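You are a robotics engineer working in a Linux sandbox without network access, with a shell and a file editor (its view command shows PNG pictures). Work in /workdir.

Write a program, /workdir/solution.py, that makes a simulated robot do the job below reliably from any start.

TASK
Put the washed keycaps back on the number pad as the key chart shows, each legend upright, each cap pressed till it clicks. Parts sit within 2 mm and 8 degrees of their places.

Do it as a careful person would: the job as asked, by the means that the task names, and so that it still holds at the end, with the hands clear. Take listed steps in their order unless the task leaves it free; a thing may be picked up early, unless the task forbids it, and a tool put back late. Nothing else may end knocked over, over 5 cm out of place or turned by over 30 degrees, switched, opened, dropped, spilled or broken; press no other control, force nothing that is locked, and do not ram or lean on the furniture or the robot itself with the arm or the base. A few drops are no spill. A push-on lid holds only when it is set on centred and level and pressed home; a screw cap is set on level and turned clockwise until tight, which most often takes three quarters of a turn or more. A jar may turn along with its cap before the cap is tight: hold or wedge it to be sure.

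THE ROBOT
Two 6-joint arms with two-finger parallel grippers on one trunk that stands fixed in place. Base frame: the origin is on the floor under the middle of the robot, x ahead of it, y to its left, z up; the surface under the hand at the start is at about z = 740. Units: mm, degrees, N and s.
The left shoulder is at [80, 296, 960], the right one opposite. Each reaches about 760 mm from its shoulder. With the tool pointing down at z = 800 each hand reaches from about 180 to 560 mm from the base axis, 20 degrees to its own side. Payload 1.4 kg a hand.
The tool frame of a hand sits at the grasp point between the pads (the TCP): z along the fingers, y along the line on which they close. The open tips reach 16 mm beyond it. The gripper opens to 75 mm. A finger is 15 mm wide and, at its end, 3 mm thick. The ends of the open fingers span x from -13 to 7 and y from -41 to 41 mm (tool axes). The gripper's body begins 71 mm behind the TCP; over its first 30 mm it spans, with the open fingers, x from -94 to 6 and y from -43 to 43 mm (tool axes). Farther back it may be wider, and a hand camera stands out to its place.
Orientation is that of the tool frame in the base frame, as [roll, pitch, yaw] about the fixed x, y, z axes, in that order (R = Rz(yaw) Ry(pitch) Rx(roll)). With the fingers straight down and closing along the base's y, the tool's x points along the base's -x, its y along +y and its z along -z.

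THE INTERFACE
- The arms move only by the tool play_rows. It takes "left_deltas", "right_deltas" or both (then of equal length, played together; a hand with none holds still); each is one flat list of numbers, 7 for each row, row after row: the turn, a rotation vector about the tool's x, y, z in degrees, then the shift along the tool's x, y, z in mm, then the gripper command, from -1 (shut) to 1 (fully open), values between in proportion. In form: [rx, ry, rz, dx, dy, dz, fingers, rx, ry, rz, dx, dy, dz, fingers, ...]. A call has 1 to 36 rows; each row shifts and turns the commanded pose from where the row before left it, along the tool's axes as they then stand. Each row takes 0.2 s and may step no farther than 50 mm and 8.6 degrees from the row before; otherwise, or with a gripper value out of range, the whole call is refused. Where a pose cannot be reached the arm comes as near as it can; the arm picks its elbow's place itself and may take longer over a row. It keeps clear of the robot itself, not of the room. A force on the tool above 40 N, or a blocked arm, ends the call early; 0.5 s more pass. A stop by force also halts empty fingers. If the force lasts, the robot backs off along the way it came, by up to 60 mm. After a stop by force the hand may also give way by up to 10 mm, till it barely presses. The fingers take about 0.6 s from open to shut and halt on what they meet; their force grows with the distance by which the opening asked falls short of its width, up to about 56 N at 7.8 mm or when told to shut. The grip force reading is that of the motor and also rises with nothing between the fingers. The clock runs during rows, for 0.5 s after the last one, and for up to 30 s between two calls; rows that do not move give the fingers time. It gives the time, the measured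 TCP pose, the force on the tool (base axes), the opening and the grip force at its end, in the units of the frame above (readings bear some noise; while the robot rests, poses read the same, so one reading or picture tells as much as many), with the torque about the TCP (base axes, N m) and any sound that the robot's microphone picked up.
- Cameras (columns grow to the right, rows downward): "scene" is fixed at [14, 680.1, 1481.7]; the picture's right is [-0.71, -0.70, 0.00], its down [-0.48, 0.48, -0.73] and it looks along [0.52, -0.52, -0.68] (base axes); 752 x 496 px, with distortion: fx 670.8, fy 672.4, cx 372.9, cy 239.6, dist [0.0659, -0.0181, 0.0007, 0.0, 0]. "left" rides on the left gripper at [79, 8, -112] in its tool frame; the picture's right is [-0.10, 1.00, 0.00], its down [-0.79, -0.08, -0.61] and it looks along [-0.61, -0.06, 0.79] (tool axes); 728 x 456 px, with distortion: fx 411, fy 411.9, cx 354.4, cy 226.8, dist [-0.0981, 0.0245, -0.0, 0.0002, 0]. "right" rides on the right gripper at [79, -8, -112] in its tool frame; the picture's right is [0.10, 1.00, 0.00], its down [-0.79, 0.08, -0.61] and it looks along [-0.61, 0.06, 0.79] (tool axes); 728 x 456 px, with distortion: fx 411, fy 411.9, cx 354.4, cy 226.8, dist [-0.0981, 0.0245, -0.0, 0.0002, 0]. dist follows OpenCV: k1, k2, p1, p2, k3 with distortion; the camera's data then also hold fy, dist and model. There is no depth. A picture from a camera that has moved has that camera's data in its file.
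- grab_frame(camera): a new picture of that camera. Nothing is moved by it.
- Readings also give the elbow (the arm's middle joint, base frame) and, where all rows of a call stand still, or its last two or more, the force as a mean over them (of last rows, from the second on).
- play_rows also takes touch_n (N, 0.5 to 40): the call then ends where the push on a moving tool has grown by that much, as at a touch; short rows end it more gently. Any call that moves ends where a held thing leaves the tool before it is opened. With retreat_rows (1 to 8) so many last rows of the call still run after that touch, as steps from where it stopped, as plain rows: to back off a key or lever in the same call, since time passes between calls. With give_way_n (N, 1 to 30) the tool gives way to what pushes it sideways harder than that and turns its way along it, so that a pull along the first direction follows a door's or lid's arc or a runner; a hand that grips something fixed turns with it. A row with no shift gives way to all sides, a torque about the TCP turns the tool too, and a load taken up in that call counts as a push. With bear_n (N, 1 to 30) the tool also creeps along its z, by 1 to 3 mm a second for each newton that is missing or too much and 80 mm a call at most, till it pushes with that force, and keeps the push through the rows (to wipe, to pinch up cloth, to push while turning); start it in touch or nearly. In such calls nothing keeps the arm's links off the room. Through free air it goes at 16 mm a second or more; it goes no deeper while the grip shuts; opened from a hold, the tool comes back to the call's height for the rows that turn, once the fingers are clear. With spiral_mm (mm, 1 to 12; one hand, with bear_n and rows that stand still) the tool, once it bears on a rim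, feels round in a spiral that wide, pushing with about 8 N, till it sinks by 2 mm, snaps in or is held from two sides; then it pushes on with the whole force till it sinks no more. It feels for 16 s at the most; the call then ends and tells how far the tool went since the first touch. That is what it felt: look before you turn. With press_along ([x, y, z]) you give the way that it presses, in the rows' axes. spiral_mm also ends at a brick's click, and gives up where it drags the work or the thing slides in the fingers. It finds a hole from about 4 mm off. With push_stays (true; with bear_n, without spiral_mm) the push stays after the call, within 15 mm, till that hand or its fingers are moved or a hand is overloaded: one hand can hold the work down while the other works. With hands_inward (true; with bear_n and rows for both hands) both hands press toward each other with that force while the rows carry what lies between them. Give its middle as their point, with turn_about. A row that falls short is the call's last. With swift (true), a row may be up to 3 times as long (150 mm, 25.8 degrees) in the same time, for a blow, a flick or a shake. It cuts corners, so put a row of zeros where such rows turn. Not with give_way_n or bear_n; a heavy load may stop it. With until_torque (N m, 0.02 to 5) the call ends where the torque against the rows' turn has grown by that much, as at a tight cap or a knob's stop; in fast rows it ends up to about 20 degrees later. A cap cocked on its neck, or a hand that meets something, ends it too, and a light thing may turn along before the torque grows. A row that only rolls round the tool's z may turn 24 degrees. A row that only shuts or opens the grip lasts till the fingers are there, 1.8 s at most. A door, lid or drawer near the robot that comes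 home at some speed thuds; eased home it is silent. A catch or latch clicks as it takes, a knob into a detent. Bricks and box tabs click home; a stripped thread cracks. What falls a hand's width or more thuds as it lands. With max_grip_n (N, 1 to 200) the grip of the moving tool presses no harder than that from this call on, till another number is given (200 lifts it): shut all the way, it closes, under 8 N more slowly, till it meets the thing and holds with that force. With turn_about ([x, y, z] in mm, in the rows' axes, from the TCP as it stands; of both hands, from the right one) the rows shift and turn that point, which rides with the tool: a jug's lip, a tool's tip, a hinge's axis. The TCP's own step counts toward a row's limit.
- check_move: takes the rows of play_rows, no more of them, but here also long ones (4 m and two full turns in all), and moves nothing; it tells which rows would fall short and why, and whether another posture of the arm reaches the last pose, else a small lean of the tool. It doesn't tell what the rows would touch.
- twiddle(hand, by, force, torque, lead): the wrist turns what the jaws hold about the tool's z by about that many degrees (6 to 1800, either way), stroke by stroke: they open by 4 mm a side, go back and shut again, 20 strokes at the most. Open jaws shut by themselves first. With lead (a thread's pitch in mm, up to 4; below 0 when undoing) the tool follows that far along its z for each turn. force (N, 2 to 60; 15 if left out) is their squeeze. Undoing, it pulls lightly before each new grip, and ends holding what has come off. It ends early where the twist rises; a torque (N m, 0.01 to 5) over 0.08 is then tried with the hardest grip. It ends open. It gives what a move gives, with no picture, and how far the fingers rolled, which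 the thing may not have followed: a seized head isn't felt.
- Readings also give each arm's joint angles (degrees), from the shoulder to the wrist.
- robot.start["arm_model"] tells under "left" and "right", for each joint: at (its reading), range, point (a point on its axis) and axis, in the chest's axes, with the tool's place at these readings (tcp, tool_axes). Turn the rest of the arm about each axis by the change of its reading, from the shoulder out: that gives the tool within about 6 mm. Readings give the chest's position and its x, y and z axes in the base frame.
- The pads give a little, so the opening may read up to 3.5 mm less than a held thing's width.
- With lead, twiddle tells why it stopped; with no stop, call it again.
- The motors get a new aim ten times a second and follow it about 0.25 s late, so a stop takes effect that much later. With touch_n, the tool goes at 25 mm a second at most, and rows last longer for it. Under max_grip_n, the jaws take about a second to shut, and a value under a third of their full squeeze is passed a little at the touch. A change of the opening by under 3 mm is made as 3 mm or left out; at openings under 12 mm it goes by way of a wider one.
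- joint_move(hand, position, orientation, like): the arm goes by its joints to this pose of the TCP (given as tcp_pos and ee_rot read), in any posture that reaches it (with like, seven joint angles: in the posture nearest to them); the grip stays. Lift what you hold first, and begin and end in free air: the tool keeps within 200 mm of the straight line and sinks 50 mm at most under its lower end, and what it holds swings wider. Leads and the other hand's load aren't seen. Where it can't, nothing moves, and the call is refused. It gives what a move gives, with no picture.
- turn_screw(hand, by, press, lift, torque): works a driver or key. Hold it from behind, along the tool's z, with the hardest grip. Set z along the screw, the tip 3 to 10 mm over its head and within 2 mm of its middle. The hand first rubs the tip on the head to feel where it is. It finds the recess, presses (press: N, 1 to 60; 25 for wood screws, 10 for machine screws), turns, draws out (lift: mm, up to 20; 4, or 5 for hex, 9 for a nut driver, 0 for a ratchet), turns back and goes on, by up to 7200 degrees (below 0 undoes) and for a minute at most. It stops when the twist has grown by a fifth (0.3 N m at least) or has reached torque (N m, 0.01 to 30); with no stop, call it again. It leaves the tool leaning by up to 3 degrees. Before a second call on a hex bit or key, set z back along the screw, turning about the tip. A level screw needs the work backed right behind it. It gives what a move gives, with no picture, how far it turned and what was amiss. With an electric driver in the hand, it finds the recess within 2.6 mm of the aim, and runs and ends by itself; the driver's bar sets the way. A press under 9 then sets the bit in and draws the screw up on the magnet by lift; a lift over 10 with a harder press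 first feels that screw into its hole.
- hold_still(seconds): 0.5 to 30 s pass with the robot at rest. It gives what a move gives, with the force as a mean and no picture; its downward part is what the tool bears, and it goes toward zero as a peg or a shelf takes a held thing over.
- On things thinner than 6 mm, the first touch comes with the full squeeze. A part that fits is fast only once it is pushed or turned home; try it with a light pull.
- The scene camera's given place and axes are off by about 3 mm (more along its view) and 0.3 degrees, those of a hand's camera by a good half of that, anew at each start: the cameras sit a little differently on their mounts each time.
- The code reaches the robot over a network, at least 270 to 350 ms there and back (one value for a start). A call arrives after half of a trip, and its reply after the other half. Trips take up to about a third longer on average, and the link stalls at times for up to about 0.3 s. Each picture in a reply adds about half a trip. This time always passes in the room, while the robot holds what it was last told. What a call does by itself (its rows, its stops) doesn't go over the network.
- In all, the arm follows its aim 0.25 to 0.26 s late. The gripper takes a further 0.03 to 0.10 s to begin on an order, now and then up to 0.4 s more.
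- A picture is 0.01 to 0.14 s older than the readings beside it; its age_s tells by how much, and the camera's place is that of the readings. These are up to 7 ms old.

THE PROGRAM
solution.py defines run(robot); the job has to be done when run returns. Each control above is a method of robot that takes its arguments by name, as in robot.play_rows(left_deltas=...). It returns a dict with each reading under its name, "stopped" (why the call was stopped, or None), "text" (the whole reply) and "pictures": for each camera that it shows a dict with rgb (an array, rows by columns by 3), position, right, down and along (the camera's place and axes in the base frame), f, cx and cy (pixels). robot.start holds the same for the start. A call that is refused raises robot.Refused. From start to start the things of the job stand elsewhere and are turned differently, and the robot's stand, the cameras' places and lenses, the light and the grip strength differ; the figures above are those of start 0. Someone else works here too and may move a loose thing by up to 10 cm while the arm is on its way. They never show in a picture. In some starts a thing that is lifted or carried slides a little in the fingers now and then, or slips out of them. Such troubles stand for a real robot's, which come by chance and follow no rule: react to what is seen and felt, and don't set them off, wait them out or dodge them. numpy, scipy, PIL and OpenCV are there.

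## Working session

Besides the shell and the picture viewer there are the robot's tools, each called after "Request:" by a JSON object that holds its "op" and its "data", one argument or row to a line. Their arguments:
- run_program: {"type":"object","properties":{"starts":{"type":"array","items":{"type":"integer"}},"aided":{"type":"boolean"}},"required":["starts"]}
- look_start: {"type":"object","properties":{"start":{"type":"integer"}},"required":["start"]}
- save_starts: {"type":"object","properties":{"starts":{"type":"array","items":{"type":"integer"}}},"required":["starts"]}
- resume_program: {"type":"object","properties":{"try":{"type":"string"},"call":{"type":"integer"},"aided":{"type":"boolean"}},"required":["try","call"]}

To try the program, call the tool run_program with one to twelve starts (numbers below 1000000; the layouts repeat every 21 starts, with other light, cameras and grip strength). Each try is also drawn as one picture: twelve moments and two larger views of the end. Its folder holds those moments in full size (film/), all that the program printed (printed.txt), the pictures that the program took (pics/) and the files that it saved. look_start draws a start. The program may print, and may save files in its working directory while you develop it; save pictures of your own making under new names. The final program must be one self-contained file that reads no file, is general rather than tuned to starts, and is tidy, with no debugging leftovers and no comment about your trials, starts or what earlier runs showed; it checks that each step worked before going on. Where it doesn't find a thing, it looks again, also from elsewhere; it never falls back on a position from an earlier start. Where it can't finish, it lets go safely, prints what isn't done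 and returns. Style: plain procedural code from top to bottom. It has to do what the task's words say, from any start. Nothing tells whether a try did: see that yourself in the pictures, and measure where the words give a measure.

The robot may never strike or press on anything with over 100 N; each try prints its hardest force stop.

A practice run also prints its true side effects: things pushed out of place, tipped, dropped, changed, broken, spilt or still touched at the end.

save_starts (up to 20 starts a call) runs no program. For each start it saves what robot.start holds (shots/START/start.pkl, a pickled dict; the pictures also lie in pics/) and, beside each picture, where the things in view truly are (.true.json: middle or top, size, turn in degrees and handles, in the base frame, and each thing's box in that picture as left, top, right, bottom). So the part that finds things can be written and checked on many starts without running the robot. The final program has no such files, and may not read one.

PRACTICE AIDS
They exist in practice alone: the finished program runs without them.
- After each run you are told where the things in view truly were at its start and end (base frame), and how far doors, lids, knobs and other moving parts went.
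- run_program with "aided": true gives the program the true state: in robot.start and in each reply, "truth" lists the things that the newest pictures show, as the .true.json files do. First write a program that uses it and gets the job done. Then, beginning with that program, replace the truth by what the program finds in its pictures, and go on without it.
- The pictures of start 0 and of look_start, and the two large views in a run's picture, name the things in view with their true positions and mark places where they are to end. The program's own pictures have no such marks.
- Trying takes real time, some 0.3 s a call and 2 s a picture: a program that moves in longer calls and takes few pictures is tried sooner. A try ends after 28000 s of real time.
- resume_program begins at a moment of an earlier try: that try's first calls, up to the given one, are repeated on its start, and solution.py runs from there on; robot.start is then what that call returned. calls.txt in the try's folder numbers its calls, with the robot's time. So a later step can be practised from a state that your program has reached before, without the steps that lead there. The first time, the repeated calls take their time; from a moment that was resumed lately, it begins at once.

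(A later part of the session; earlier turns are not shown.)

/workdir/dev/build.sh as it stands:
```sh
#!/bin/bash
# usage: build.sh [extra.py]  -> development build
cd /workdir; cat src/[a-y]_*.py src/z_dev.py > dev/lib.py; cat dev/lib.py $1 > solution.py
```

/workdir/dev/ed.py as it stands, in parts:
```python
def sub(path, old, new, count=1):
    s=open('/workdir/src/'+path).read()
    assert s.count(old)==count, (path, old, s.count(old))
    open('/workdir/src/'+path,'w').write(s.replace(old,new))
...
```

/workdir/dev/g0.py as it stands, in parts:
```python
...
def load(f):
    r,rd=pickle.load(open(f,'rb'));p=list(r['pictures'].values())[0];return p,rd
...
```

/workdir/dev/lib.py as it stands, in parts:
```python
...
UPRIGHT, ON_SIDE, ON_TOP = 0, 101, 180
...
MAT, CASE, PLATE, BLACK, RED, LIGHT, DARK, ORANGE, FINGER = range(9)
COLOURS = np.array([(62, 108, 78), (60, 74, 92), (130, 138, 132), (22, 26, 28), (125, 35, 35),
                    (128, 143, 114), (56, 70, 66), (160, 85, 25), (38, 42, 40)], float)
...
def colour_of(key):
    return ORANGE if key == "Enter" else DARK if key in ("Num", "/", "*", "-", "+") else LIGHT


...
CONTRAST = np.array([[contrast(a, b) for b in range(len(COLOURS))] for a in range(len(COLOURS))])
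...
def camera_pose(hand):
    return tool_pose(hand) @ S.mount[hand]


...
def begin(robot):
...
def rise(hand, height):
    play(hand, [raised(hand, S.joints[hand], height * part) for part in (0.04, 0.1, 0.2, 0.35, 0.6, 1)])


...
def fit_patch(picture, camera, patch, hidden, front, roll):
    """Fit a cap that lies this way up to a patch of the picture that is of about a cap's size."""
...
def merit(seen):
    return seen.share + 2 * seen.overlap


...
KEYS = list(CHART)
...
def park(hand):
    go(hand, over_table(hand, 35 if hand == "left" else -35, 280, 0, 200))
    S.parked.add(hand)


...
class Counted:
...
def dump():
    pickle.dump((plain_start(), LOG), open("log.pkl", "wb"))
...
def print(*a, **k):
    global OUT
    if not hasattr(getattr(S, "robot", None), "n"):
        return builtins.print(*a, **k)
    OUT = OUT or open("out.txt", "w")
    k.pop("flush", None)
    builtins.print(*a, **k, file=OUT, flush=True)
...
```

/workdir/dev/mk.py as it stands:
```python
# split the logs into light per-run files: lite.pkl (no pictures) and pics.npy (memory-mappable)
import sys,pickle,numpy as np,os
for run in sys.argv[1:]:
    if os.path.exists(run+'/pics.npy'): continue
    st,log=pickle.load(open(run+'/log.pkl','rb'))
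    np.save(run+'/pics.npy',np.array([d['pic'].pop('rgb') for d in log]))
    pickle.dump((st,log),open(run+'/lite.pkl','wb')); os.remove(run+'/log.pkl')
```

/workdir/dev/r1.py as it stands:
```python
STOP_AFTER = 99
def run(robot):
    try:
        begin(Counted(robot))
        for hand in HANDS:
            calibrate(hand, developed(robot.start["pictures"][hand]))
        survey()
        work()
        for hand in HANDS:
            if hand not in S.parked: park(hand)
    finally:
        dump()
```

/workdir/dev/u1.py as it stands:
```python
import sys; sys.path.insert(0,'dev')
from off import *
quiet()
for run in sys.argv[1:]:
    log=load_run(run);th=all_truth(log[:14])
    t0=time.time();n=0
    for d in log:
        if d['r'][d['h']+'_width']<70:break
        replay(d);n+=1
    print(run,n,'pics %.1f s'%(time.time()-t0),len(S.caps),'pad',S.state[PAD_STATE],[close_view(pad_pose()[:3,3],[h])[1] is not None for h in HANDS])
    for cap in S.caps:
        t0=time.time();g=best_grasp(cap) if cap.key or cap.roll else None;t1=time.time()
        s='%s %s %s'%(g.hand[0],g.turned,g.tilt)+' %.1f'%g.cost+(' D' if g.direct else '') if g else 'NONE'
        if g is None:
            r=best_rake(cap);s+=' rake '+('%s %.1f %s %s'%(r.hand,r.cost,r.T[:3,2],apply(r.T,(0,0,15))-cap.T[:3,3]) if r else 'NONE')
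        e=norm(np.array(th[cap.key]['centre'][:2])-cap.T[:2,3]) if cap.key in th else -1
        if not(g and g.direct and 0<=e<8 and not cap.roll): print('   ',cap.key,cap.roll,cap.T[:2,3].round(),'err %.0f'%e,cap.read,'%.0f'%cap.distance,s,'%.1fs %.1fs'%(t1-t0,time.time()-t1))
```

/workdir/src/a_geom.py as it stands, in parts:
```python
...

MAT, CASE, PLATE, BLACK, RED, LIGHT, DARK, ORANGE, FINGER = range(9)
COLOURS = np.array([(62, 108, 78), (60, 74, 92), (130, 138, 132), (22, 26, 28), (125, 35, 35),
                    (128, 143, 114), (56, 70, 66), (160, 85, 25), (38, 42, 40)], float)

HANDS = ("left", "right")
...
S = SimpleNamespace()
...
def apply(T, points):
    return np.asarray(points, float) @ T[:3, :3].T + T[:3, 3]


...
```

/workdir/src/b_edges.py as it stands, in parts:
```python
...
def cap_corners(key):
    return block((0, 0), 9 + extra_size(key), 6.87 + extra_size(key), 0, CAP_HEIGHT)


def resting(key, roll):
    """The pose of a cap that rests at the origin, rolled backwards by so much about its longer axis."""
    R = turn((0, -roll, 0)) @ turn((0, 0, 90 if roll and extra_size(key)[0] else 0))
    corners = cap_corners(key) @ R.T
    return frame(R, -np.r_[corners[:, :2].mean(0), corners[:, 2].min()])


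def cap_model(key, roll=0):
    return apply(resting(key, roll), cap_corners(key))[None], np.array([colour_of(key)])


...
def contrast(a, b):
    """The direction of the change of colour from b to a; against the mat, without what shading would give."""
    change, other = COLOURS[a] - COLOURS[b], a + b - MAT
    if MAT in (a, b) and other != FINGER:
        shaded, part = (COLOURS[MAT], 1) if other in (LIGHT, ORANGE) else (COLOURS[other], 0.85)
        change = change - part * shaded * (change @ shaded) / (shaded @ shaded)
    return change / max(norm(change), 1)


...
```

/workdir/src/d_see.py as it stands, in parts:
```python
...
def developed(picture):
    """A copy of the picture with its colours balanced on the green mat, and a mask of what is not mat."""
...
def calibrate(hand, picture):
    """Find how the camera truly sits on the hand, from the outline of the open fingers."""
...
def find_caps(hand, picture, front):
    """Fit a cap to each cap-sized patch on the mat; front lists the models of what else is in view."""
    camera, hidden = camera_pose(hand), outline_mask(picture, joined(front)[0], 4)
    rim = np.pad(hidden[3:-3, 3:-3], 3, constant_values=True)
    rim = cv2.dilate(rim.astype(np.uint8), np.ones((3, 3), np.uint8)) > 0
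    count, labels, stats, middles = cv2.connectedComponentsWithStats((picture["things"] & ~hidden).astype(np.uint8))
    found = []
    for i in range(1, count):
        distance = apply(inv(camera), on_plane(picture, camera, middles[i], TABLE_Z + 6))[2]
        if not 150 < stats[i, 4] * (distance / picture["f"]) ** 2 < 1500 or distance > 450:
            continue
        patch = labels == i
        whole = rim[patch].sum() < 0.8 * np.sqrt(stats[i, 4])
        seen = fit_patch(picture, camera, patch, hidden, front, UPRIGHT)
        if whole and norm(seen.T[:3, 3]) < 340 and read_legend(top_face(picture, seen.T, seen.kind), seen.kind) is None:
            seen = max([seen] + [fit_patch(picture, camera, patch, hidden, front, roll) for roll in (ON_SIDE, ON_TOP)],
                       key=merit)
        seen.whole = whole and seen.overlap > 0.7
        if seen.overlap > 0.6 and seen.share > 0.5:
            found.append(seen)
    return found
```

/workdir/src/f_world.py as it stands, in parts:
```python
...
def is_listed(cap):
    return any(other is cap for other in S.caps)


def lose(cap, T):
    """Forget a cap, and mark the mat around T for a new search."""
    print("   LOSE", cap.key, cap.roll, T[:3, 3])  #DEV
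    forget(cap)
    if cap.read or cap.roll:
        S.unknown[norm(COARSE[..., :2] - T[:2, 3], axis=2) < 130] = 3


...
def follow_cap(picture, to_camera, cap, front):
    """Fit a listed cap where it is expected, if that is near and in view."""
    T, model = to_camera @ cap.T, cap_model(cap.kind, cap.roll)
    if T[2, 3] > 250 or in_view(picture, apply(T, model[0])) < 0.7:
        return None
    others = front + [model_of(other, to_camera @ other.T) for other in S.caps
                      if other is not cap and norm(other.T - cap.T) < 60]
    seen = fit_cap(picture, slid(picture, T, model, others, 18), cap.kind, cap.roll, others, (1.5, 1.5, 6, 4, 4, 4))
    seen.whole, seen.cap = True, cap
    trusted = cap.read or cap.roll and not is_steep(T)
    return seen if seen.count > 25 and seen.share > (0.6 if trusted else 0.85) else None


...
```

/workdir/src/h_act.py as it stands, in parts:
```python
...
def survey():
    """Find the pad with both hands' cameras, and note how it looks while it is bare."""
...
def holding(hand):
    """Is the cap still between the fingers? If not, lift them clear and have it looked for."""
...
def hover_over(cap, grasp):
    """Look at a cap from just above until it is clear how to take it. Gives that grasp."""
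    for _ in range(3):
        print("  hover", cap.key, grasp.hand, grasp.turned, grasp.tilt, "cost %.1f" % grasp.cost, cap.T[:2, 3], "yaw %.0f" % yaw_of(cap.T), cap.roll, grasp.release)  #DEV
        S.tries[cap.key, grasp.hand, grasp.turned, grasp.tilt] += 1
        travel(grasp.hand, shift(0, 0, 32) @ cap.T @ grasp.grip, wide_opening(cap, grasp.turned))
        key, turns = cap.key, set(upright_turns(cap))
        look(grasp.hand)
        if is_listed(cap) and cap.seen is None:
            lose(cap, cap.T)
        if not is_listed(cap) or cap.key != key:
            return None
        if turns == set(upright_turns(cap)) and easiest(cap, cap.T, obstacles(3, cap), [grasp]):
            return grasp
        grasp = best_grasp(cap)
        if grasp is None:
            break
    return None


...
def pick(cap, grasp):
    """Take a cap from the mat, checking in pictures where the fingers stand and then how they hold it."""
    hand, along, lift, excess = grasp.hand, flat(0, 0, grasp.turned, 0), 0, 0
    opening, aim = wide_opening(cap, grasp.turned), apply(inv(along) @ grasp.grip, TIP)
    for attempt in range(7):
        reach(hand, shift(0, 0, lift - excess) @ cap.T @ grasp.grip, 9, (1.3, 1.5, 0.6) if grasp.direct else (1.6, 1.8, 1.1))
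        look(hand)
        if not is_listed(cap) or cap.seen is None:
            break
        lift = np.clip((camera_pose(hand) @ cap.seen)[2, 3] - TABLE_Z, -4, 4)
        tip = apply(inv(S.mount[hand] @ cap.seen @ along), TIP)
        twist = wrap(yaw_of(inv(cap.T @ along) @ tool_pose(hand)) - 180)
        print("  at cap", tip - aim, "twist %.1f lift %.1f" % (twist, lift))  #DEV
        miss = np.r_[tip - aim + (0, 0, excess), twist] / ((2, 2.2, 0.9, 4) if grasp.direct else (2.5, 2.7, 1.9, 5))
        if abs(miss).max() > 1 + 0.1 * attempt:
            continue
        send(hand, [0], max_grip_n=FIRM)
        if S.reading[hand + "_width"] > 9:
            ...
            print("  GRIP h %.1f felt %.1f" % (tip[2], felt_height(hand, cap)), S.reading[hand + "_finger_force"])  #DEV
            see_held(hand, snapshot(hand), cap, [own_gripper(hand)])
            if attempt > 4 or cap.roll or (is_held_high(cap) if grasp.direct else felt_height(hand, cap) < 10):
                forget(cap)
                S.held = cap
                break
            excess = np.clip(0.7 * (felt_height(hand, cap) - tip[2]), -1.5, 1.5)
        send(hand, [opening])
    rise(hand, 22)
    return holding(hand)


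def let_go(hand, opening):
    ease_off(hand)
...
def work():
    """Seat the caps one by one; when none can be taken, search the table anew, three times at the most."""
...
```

```bash
cd /workdir && cat dev/ed.py dev/c5.py dev/s3.py dev/off.py dev/m1.py; ls runs | tail -15
```

```text
def sub(path, old, new, count=1):
    s=open('/workdir/src/'+path).read()
    assert s.count(old)==count, (path, old, s.count(old))
    open('/workdir/src/'+path,'w').write(s.replace(old,new))
def between(path, start, end, new):
    s=open('/workdir/src/'+path).read()
    i=s.index(start); j=s.index(end,i+1) if end else len(s)
    open('/workdir/src/'+path,'w').write(s[:i]+new+s[j:])
import sys; sys.path.insert(0,'dev')
from off import *
import lib;lib.DEBUG=False
B=[b for f in 'ABC' for b in pickle.load(open('dev/blobs%s.pkl'%f,'rb')) if b['t']['tilt']>20 and b['dist']<260 and colour_of(b['key'])==DARK]
C0=lib.CONTRAST.copy();cm=lib.cap_model
def variant(part):
    lib.COLOURS=np.r_[lib.COLOURS[:9],[lib.COLOURS[DARK]]]
    C=np.zeros((10,10,3));C[:9,:9]=C0;C[9,:9]=C0[DARK];C[:9,9]=C0[:,DARK]
    d=COLOURS[DARK]-COLOURS[MAT];m=COLOURS[MAT];d=d-m*(d@m)/(m@m);d/=norm(d)
    d=part*d+(1-part)*C0[DARK,MAT];d/=norm(d);C[9,MAT]=d;C[MAT,9]=-d;lib.CONTRAST=C
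    lib.cap_model=lambda k,roll=0:(cm(k,roll)[0],np.array([9 if roll and colour_of(k)==DARK else colour_of(k)]))
print(len(B),C0[DARK,MAT],C0[LIGHT,MAT])
for part in (0,0.5,1):
    variant(part);rows=[]
    for b in B:
        f=[fit_patch(b['pic'],b['cam'],b['patch'],b['hidden'],b['front'],r) for r in (UPRIGHT,ON_SIDE,ON_TOP)]
        c=1 if b['t']['tilt']<150 else 2;T=b['cam']@f[c].T
        leg=read_legend(top_face(b['pic'],f[0].T,f[0].kind),f[0].kind) is not None
        rows.append((c,b['elev'],np.argmax([merit(x) for x in f])==c,f[c].share,f[c].overlap,T[2,3]-740,leg,f[c].kind==('+' if b['key']=='+' else '-')))
    R=np.array(rows,float)
    for c in (1,2):
        for lo,hi in((0,45),(45,68),(68,90)):
            r=R[(R[:,0]==c)&(R[:,1]>=lo)&(R[:,1]<hi)]
            if len(r):print(part,c,lo,'n',len(r),'ok',int(r[:,2].sum()),'share',np.percentile(r[:,3],[0,20,50]),'ov',np.percentile(r[:,4],[0,20,50]),'z',np.percentile(r[:,5],[0,50,100]),'leg',r[:,6].sum(),'kind',r[:,7].sum())
import sys,re
def tr(l):
    m=re.search(r'\(\[(.*?)\], (\S+), (\S+),',l); return (m.group(1).replace('.0','').replace(' ','')+'/t'+m.group(3).replace('.0','')) if m else ''
for d in sys.argv[1:]:
    out=[];ex=0;n=0
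    for l in open(d+'/out.txt'):
        m=re.match(r'   #(\d+)',l)
        if m:n=int(m.group(1))
        if l.startswith('EXPLORE'): ex+=float(l.split('worth')[1].split()[0])>=12;continue
        t=None;w=l.split()
        if l.startswith('CAP'): t='\n%s #%d:%s'%(w[1],n,tr(l))
        elif 'hover' in l: t='hv(%s,%s,%s%s)'%(w[2][0],w[3],w[4],'' if w[-2]=='0' else ',r%s>%s'%(w[-2],w[-1]))
        elif 'GRIP h' in l: t='G%s/%s'%(w[2],w[4])
        elif 'at cap' in l: t='a'
        elif 'REFIT' in l: t='R'
        elif 'clicked at' in l: t=None if '14' in l else 'c'+w[-1]
        elif 'PRESSED' in l: t='PRESS'+w[-1][0]
        elif 'set down' in l: t='DOWN'
        elif 'off seat' in l: t='o'
        elif 'NOT SEATED' in l: t='NOT'
        elif 'SEATED' in l: t='OK' if l.count('True')==2 else 'OK?'+''.join(x[0] for x in w if x in ('True','False'))
        elif 'DROPPED' in l: t='DROPPED'
        elif 'MISHAP' in l: t='MISHAP'
        elif 'PINCH' in l: t='PINCH#%d(%s)'%(n,tr(l))
        elif 'RAKE' in l: t='\nRAKE#%d(%s %s)'%(n,w[1],tr(l))
        elif 'stray area' in l: t='stray%.0f'%float(w[-1])
        elif 'no grasp' in l: t='ng(%s)'%w[3]
        elif 'LOSE' in l: t='lose'
        elif 'SURPRISE' in l: t='!'
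        elif 'search' in l: t='search'
        elif 'stopped' in l: t='STOP'
        elif 'out of reach' in l: t='SHORT'
        elif l.startswith(('Not done','Done','END')): t='\n'+l.strip()
        if t:
            if ex: out.append('E%d'%ex);ex=0
            out.append(t)
    s=' '.join(out)
    s=re.sub(r'( \S+)\1{2,}',lambda m:'%s*%d'%(m.group(1),len(m.group(0))//len(m.group(1))),s)
    s=re.sub(r'\n(\S+) \S* hv\(\w,\d+,\d+\)( a| a a)? G\S+ R( o|\*[34])* OK (?=\n|$|\[|\()',r'[\1] ',s+' ');s=re.sub(r'\n(\S+) \S* hv\(\w,\d+,\d+\)( a| a a)? G\S+ R DOWN (?=\n|\[|\()',r'(\1) ',s)
    print('==',d,'calls',n,s)
import pickle,sys,time,json,numpy as np,cv2
from types import SimpleNamespace as NS
from lib import *
from e0 import hcat,vcat,kname as _k
def kname(n):
    k=_k(n);return {'num':'Num','enter':'Enter'}.get(k,k)
def load_start(s):
    d=pickle.load(open(f'/workdir/shots/{s}/start.pkl','rb'));begin(NS(start=d));S.seated=set();return d
def truth(s):
    th={}
    for c in ['scene','left','right']:
        for t in json.load(open(f'/workdir/shots/{s}/pics/000_{c}.true.json'))['things']:
            if t['name'].endswith('keycap'):th[kname(t['name'])]=t
    return th
def fl(p):
    p=developed(p);p.pop('marks',None);return p
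def marks(p,sc=2,box=None,gamma=1):
    im=cv2.resize((255*np.clip(p['rgb'][:,:,::-1]/255,0,1)**gamma).astype('u1'),None,fx=sc,fy=sc,interpolation=cv2.INTER_CUBIC)
    for u,g in p.get('marks',[]):
        for a,o in zip(((u+.5)*sc-.5).round().astype(int),g):cv2.circle(im,tuple(a),0 if sc<3 else 1,(0,255,255) if o else (255,0,255),-1)
    if box is not None:im=im[int(box[1]*sc):int(box[3]*sc),int(box[0]*sc):int(box[2]*sc)]
    return im
def load_run(run):
    import os
    if not os.path.exists(f'/workdir/runs/{run}/pics.npy'): os.system(f'python3 /workdir/dev/mk.py /workdir/runs/{run}')
    st,log=pickle.load(open(f'/workdir/runs/{run}/lite.pkl','rb'));P=np.load(f'/workdir/runs/{run}/pics.npy',mmap_mode='r')
    for i,d in enumerate(log):d['pic']['rgb']=P[i]
    begin(NS(start=st));return log
def use(d):
    h=d['h'];S.reading=d['r'];S.state=d['state'].copy();S.mount[h]=d['mount'];S.read[h]=d['read'];S.joints[h]=d['q'];S.seated=set(d['seated']);return h,fl(d['pic'])
import lib
def replay(d):
    h=d['h'];S.reading=d['r'];S.opening[h]=d['r'][h+'_width']
    def snap(h,tag=''):
        take_pose(h,d['read'],d['q']);return fl(d['pic'])
    lib.snapshot=snap;return look(h)
def quiet():lib.print=lambda *a,**k:None
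def all_truth(log):
    th={}
    for d in log:
        for t in d['truth'] or []:
            if 'keycap' in t['name']:th.setdefault(kname(t['name']),t)
    return th
def load_ck(run,n):
    import glob,re
    ns=sorted(int(re.findall(r'ck(\d+)',f)[0]) for f in glob.glob(f'/workdir/runs/{run}/ck*.pkl'))
    k=max(x for x in ns if x<=n)
    vars(S).update(pickle.load(open(f'/workdir/runs/{run}/ck{k}.pkl','rb'))[1]);return k
import sys; sys.path.insert(0,'dev')
from off import *
# m1.py cols scale box run:call[r] ...
cols=int(sys.argv[1]);sc=float(sys.argv[2]);box=[int(v) for v in sys.argv[3].split(',')];ims=[]
for spec in sys.argv[4:]:
    raw=spec.endswith('r');run,call=spec.rstrip('r').split(':');log=load_run(run)
    d=min(log,key=lambda d:abs(d['call']-int(call)-.9))
    p=dict(developed(d['pic']))
    if raw:p.pop('marks',None)
    im=marks(p,sc,box,0.7);cv2.putText(im,spec[4:]+' c%d'%d['call'],(3,14),0,.5,(0,255,0));ims.append(im)
while len(ims)%cols:ims.append(ims[0]*0)
cv2.imwrite('dev/v.png',vcat([hcat(ims[i:i+cols]) for i in range(0,len(ims),cols)]))
031_start10
031_start11
031_start13
031_start16
031_start19
031_start4
031_start7
032_start1
032_start12
032_start2
032_start3
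032_start5
032_start6
032_start8
032_start9
```

```bash
cd /workdir && cat > dev/c6.py <<'E'
import sys; sys.path.insert(0,'dev')
from off import *
import lib;lib.DEBUG=False
B=[b for f in 'ABC' for b in pickle.load(open('dev/blobs%s.pkl'%f,'rb')) if b['t']['tilt']>20 and b['dist']<260 and colour_of(b['key'])==DARK]
C0=lib.CONTRAST.copy();cm=lib.cap_model
def variant(v):
    lib.COLOURS=np.r_[lib.COLOURS[:9],[lib.COLOURS[DARK]]]
    C=np.zeros((10,10,3));C[:9,:9]=C0;C[9,:9]=C0[DARK];C[:9,9]=C0[:,DARK]
    d=COLOURS[DARK]-COLOURS[MAT];m=COLOURS[MAT] if v=='mat' else COLOURS[DARK];d=d-m*(d@m)/(m@m)*(0.85 if v=='old' else 1);d/=norm(d)
    C[9,MAT]=d;C[MAT,9]=-d;lib.CONTRAST=C
    lib.cap_model=lambda k,roll=0:(cm(k,roll)[0],np.array([9 if roll and colour_of(k)==DARK else colour_of(k)]))
for part in ('old','mat','dark'):
    variant(part);rows=[]
    for b in B:
        f=[fit_patch(b['pic'],b['cam'],b['patch'],b['hidden'],b['front'],r) for r in (UPRIGHT,ON_SIDE,ON_TOP)]
        c=1 if b['t']['tilt']<150 else 2;T=b['cam']@f[c].T
        rows.append((c,b['elev'],np.argmax([merit(x) for x in f])==c,f[c].share,f[c].overlap,T[2,3]-740))
    R=np.array(rows,float)
    for c in (1,2):
        for lo,hi in((0,45),(45,68),(68,90)):
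            r=R[(R[:,0]==c)&(R[:,1]>=lo)&(R[:,1]<hi)]
            if len(r):print(part,c,lo,'n',len(r),'ok',int(r[:,2].sum()),'share',np.percentile(r[:,3],[0,20,50]),'ov',np.percentile(r[:,4],[0,20,50]),'z',np.percentile(r[:,5],[0,50,100]))
E
bash dev/build.sh dev/r1.py; time python3 dev/c6.py
```

```text
old 1 0 n 45 ok 42 share [0.2  0.75 0.92] ov [0.38 0.78 0.86] z [-2.73  0.28  1.28]
old 1 45 n 16 ok 14 share [0.12 0.58 0.73] ov [0.71 0.77 0.8 ] z [-0.25  0.34  4.06]
old 1 68 n 18 ok 18 share [0.36 0.38 0.51] ov [0.84 0.86 0.88] z [-0.61  0.58  1.39]
old 2 0 n 91 ok 85 share [0.05 0.56 0.71] ov [0.45 0.67 0.75] z [-5.82 -3.56  2.83]
old 2 45 n 13 ok 8 share [0.41 0.44 0.47] ov [0.72 0.82 0.85] z [-8.46 -2.45  0.58]
old 2 68 n 8 ok 2 share [0.21 0.41 0.51] ov [0.93 0.93 0.96] z [-12.46  -3.48  -0.56]
mat 1 0 n 45 ok 19 share [0.06 0.22 0.31] ov [0.41 0.78 0.86] z [-2.75 -0.31  1.47]
mat 1 45 n 16 ok 13 share [0.12 0.4  0.49] ov [0.71 0.77 0.8 ] z [-2.34 -1.03  4.06]
mat 1 68 n 18 ok 15 share [0.19 0.29 0.49] ov [0.84 0.86 0.88] z [-1.52 -0.14  2.29]
mat 2 0 n 91 ok 57 share [0.04 0.36 0.45] ov [0.45 0.67 0.75] z [-3.91 -1.51  2.43]
mat 2 45 n 13 ok 12 share [0.38 0.63 0.68] ov [0.72 0.82 0.85] z [-8.42  1.2   1.92]
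mat 2 68 n 8 ok 8 share [0.76 0.95 0.99] ov [0.93 0.93 0.96] z [0.18 2.45 4.78]
dark 1 0 n 45 ok 41 share [0.17 0.62 0.77] ov [0.38 0.77 0.86] z [-1.44  0.31  1.61]
dark 1 45 n 16 ok 14 share [0.12 0.6  0.69] ov [0.71 0.77 0.8 ] z [-0.88 -0.08  4.06]
dark 1 68 n 18 ok 15 share [0.17 0.26 0.51] ov [0.84 0.86 0.88] z [-0.07  0.03  1.66]
dark 2 0 n 91 ok 75 share [0.17 0.53 0.59] ov [0.45 0.67 0.75] z [-3.75 -1.17  1.87]
dark 2 45 n 13 ok 13 share [0.58 0.61 0.67] ov [0.72 0.82 0.85] z [-1.21  0.72  1.66]
dark 2 68 n 8 ok 8 share [0.8  0.86 0.93] ov [0.93 0.93 0.96] z [0.33 2.35 5.01]
real	0m22.663s
user	0m22.600s
sys	0m0.187s
```

```bash
cd /workdir && cat > /tmp/e.py <<'E'
import sys; sys.path.insert(0,'/workdir/dev')
from ed import *
sub('a_geom.py','MAT, CASE, PLATE, BLACK, RED, LIGHT, DARK, ORANGE, FINGER = range(9)','MAT, CASE, PLATE, BLACK, RED, LIGHT, DARK, ORANGE, FINGER, DARK_TIPPED = range(10)')
sub('a_geom.py','(160, 85, 25), (38, 42, 40)], float)','(160, 85, 25), (38, 42, 40), (56, 70, 66)], float)')
sub('a_geom.py','''    return apply(resting(key, roll), cap_corners(key))[None], np.array([colour_of(key)])''','''    colour = DARK_TIPPED if roll and colour_of(key) == DARK else colour_of(key)
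    return apply(resting(key, roll), cap_corners(key))[None], np.array([colour])''')
sub('b_edges.py','''        shaded, part = (COLOURS[MAT], 1) if other in (LIGHT, ORANGE) else (COLOURS[other], 0.85)
''','''        shaded = COLOURS[MAT if other in (LIGHT, ORANGE) else other]
        part = 1 if other in (LIGHT, ORANGE, DARK_TIPPED) else 0.85
''')
sub('d_see.py','if seen.overlap > 0.6 and seen.share > 0.5:','if seen.overlap > 0.6 and seen.share > 0.5 or whole and seen.overlap > 0.75:')
sub('f_world.py','''    return seen if seen.count > 25 and seen.share > (0.6 if trusted else 0.85) else None''','''    least = 0.4 if cap.roll and cap.steep else 0.6 if trusted else 0.85
    return seen if seen.count > 25 and seen.share > least else None''')
sub('h_act.py','''        if is_listed(cap) and cap.seen is None:
            lose(cap, cap.T)''','''        if is_listed(cap) and cap.seen is None and not cap.roll:
            lose(cap, cap.T)''')
sub('h_act.py','''        if not is_listed(cap) or cap.seen is None:
            break
''','''        if cap.roll and cap.seen is None:
            cap.seen = inv(camera_pose(hand)) @ cap.T
        if not is_listed(cap) or cap.seen is None:
            break
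''')
sub('h_act.py','''    rise(hand, 22)
    return holding(hand)
''','''    rise(hand, 22)
    if cap.roll and is_listed(cap):
        lose(cap, cap.T)
    return holding(hand)
''')
E
python3 /tmp/e.py
cat > dev/r1.py <<'E'
STOP_AFTER = 99
MAX_CALLS = 1000
def run(robot):
    try:
        begin(Counted(robot))
        for hand in HANDS:
            calibrate(hand, developed(robot.start["pictures"][hand]))
        survey()
        work()
        for hand in HANDS:
            if hand not in S.parked: park(hand)
        print("END", len(S.seated), [k for k in KEYS if k not in S.seated], dict((k, v) for k, v in S.tries.items() if not isinstance(k, tuple) and v > 2))
    except Exception:
        import traceback
        print("END CRASH", len(S.seated), traceback.format_exc()[-700:].replace("\n", " | "))
    finally:
        dump()
E
bash dev/build.sh dev/r1.py; python3 -c "import sys; sys.path.insert(0,'dev'); import lib"; python3 dev/u1.py 032_start1 2>&1 | tail -8; df -h /workdir | tail -1; du -sh runs
```

```text
032_start1 18 pics 7.8 s 17 pad [522.73  99.8   -0.16] [True, True]
    7 0 [333.  75.] err 3 True 296 l 180 20 5.4 0.9s 0.0s
    8 0 [562. 229.] err 5 True 286 l 0 20 4.9 0.3s 0.0s
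    . 0 [ 435. -126.] err 4 True 272 r 270 20 5.0 0.5s 0.0s
    4 0 [600. 226.] err 1 True 265 l 270 20 5.2 0.3s 0.0s
    9 0 [ 595. -209.] err 2 True 256 r 0 20 5.8 0.4s 0.0s
    5 0 [ 640. -178.] err 2 True 294 r 0 35 8.5 0.2s 0.0s
    * 0 [353. 375.] err 4 True 311 l 270 20 5.4 0.5s 0.0s
/dev/vda        252G   13G   69G  15% /
11G	runsTraceback (most recent call last):
  File "/tmp/e.py", line 5, in <module>
    sub('a_geom.py','''    return apply(resting(key, roll), cap_corners(key))[None], np.array([colour_of(key)])''','''    colour = DARK_TIPPED if roll and colour_of(key) == DARK else colour_of(key)
    ~~~^^^^^^^^^^^^^^^^^^^^^^^^^^^^^^^^^^^^^^^^^^^^^^^^^^^^^^^^^^^^^^^^^^^^^^^^^^^^^^^^^^^^^^^^^^^^^^^^^^^^^^^^^^^^^^^^^^^^^^^^^^^^^^^^^^^^^^^^^^^^^^^^^^^^^^^^^^^^^^^^^^^^^^^^^^^^^^^^^^^^^^^^^^^^^^
        return apply(resting(key, roll), cap_corners(key))[None], np.array([colour])''')
        ^^^^^^^^^^^^^^^^^^^^^^^^^^^^^^^^^^^^^^^^^^^^^^^^^^^^^^^^^^^^^^^^^^^^^^^^^^^^^^^^
  File "/workdir/dev/ed.py", line 3, in sub
    assert s.count(old)==count, (path, old, s.count(old))
           ^^^^^^^^^^^^^^^^^^^
AssertionError: ('a_geom.py', '    return apply(resting(key, roll), cap_corners(key))[None], np.array([colour_of(key)])', 0)
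```

```bash
cd /workdir && grep -n -A3 "def cap_model" src/*.py | cat -A | cut -c1-160; grep -n "DARK_TIPPED\|(56, 70, 66)" src/*.py
```

```text
src/b_edges.py:33:def cap_model(key, roll=0):$
src/b_edges.py-34-    return apply(resting(key, roll), cap_corners(key))[None], np.array([colour_of(key)])$
src/b_edges.py-35-$
src/b_edges.py-36-$
src/a_geom.py:33:MAT, CASE, PLATE, BLACK, RED, LIGHT, DARK, ORANGE, FINGER, DARK_TIPPED = range(10)
src/a_geom.py:35:                    (128, 143, 114), (56, 70, 66), (160, 85, 25), (38, 42, 40), (56, 70, 66)], float)
```

```bash
cd /workdir && sed -i '3,4d' /tmp/e.py && sed -i "s/sub('a_geom.py','''    return apply/sub('b_edges.py','''    return apply/" /tmp/e.py && python3 /tmp/e.py && bash dev/build.sh dev/r1.py && python3 dev/u1.py 032_start1 2>&1 | tail -3
```

```text
    9 0 [ 595. -209.] err 2 True 256 r 0 20 5.8 0.4s 0.0s
    5 0 [ 640. -178.] err 2 True 294 r 0 35 8.5 0.2s 0.0s
    * 0 [353. 375.] err 4 True 311 l 270 20 5.4 0.5s 0.0s
```

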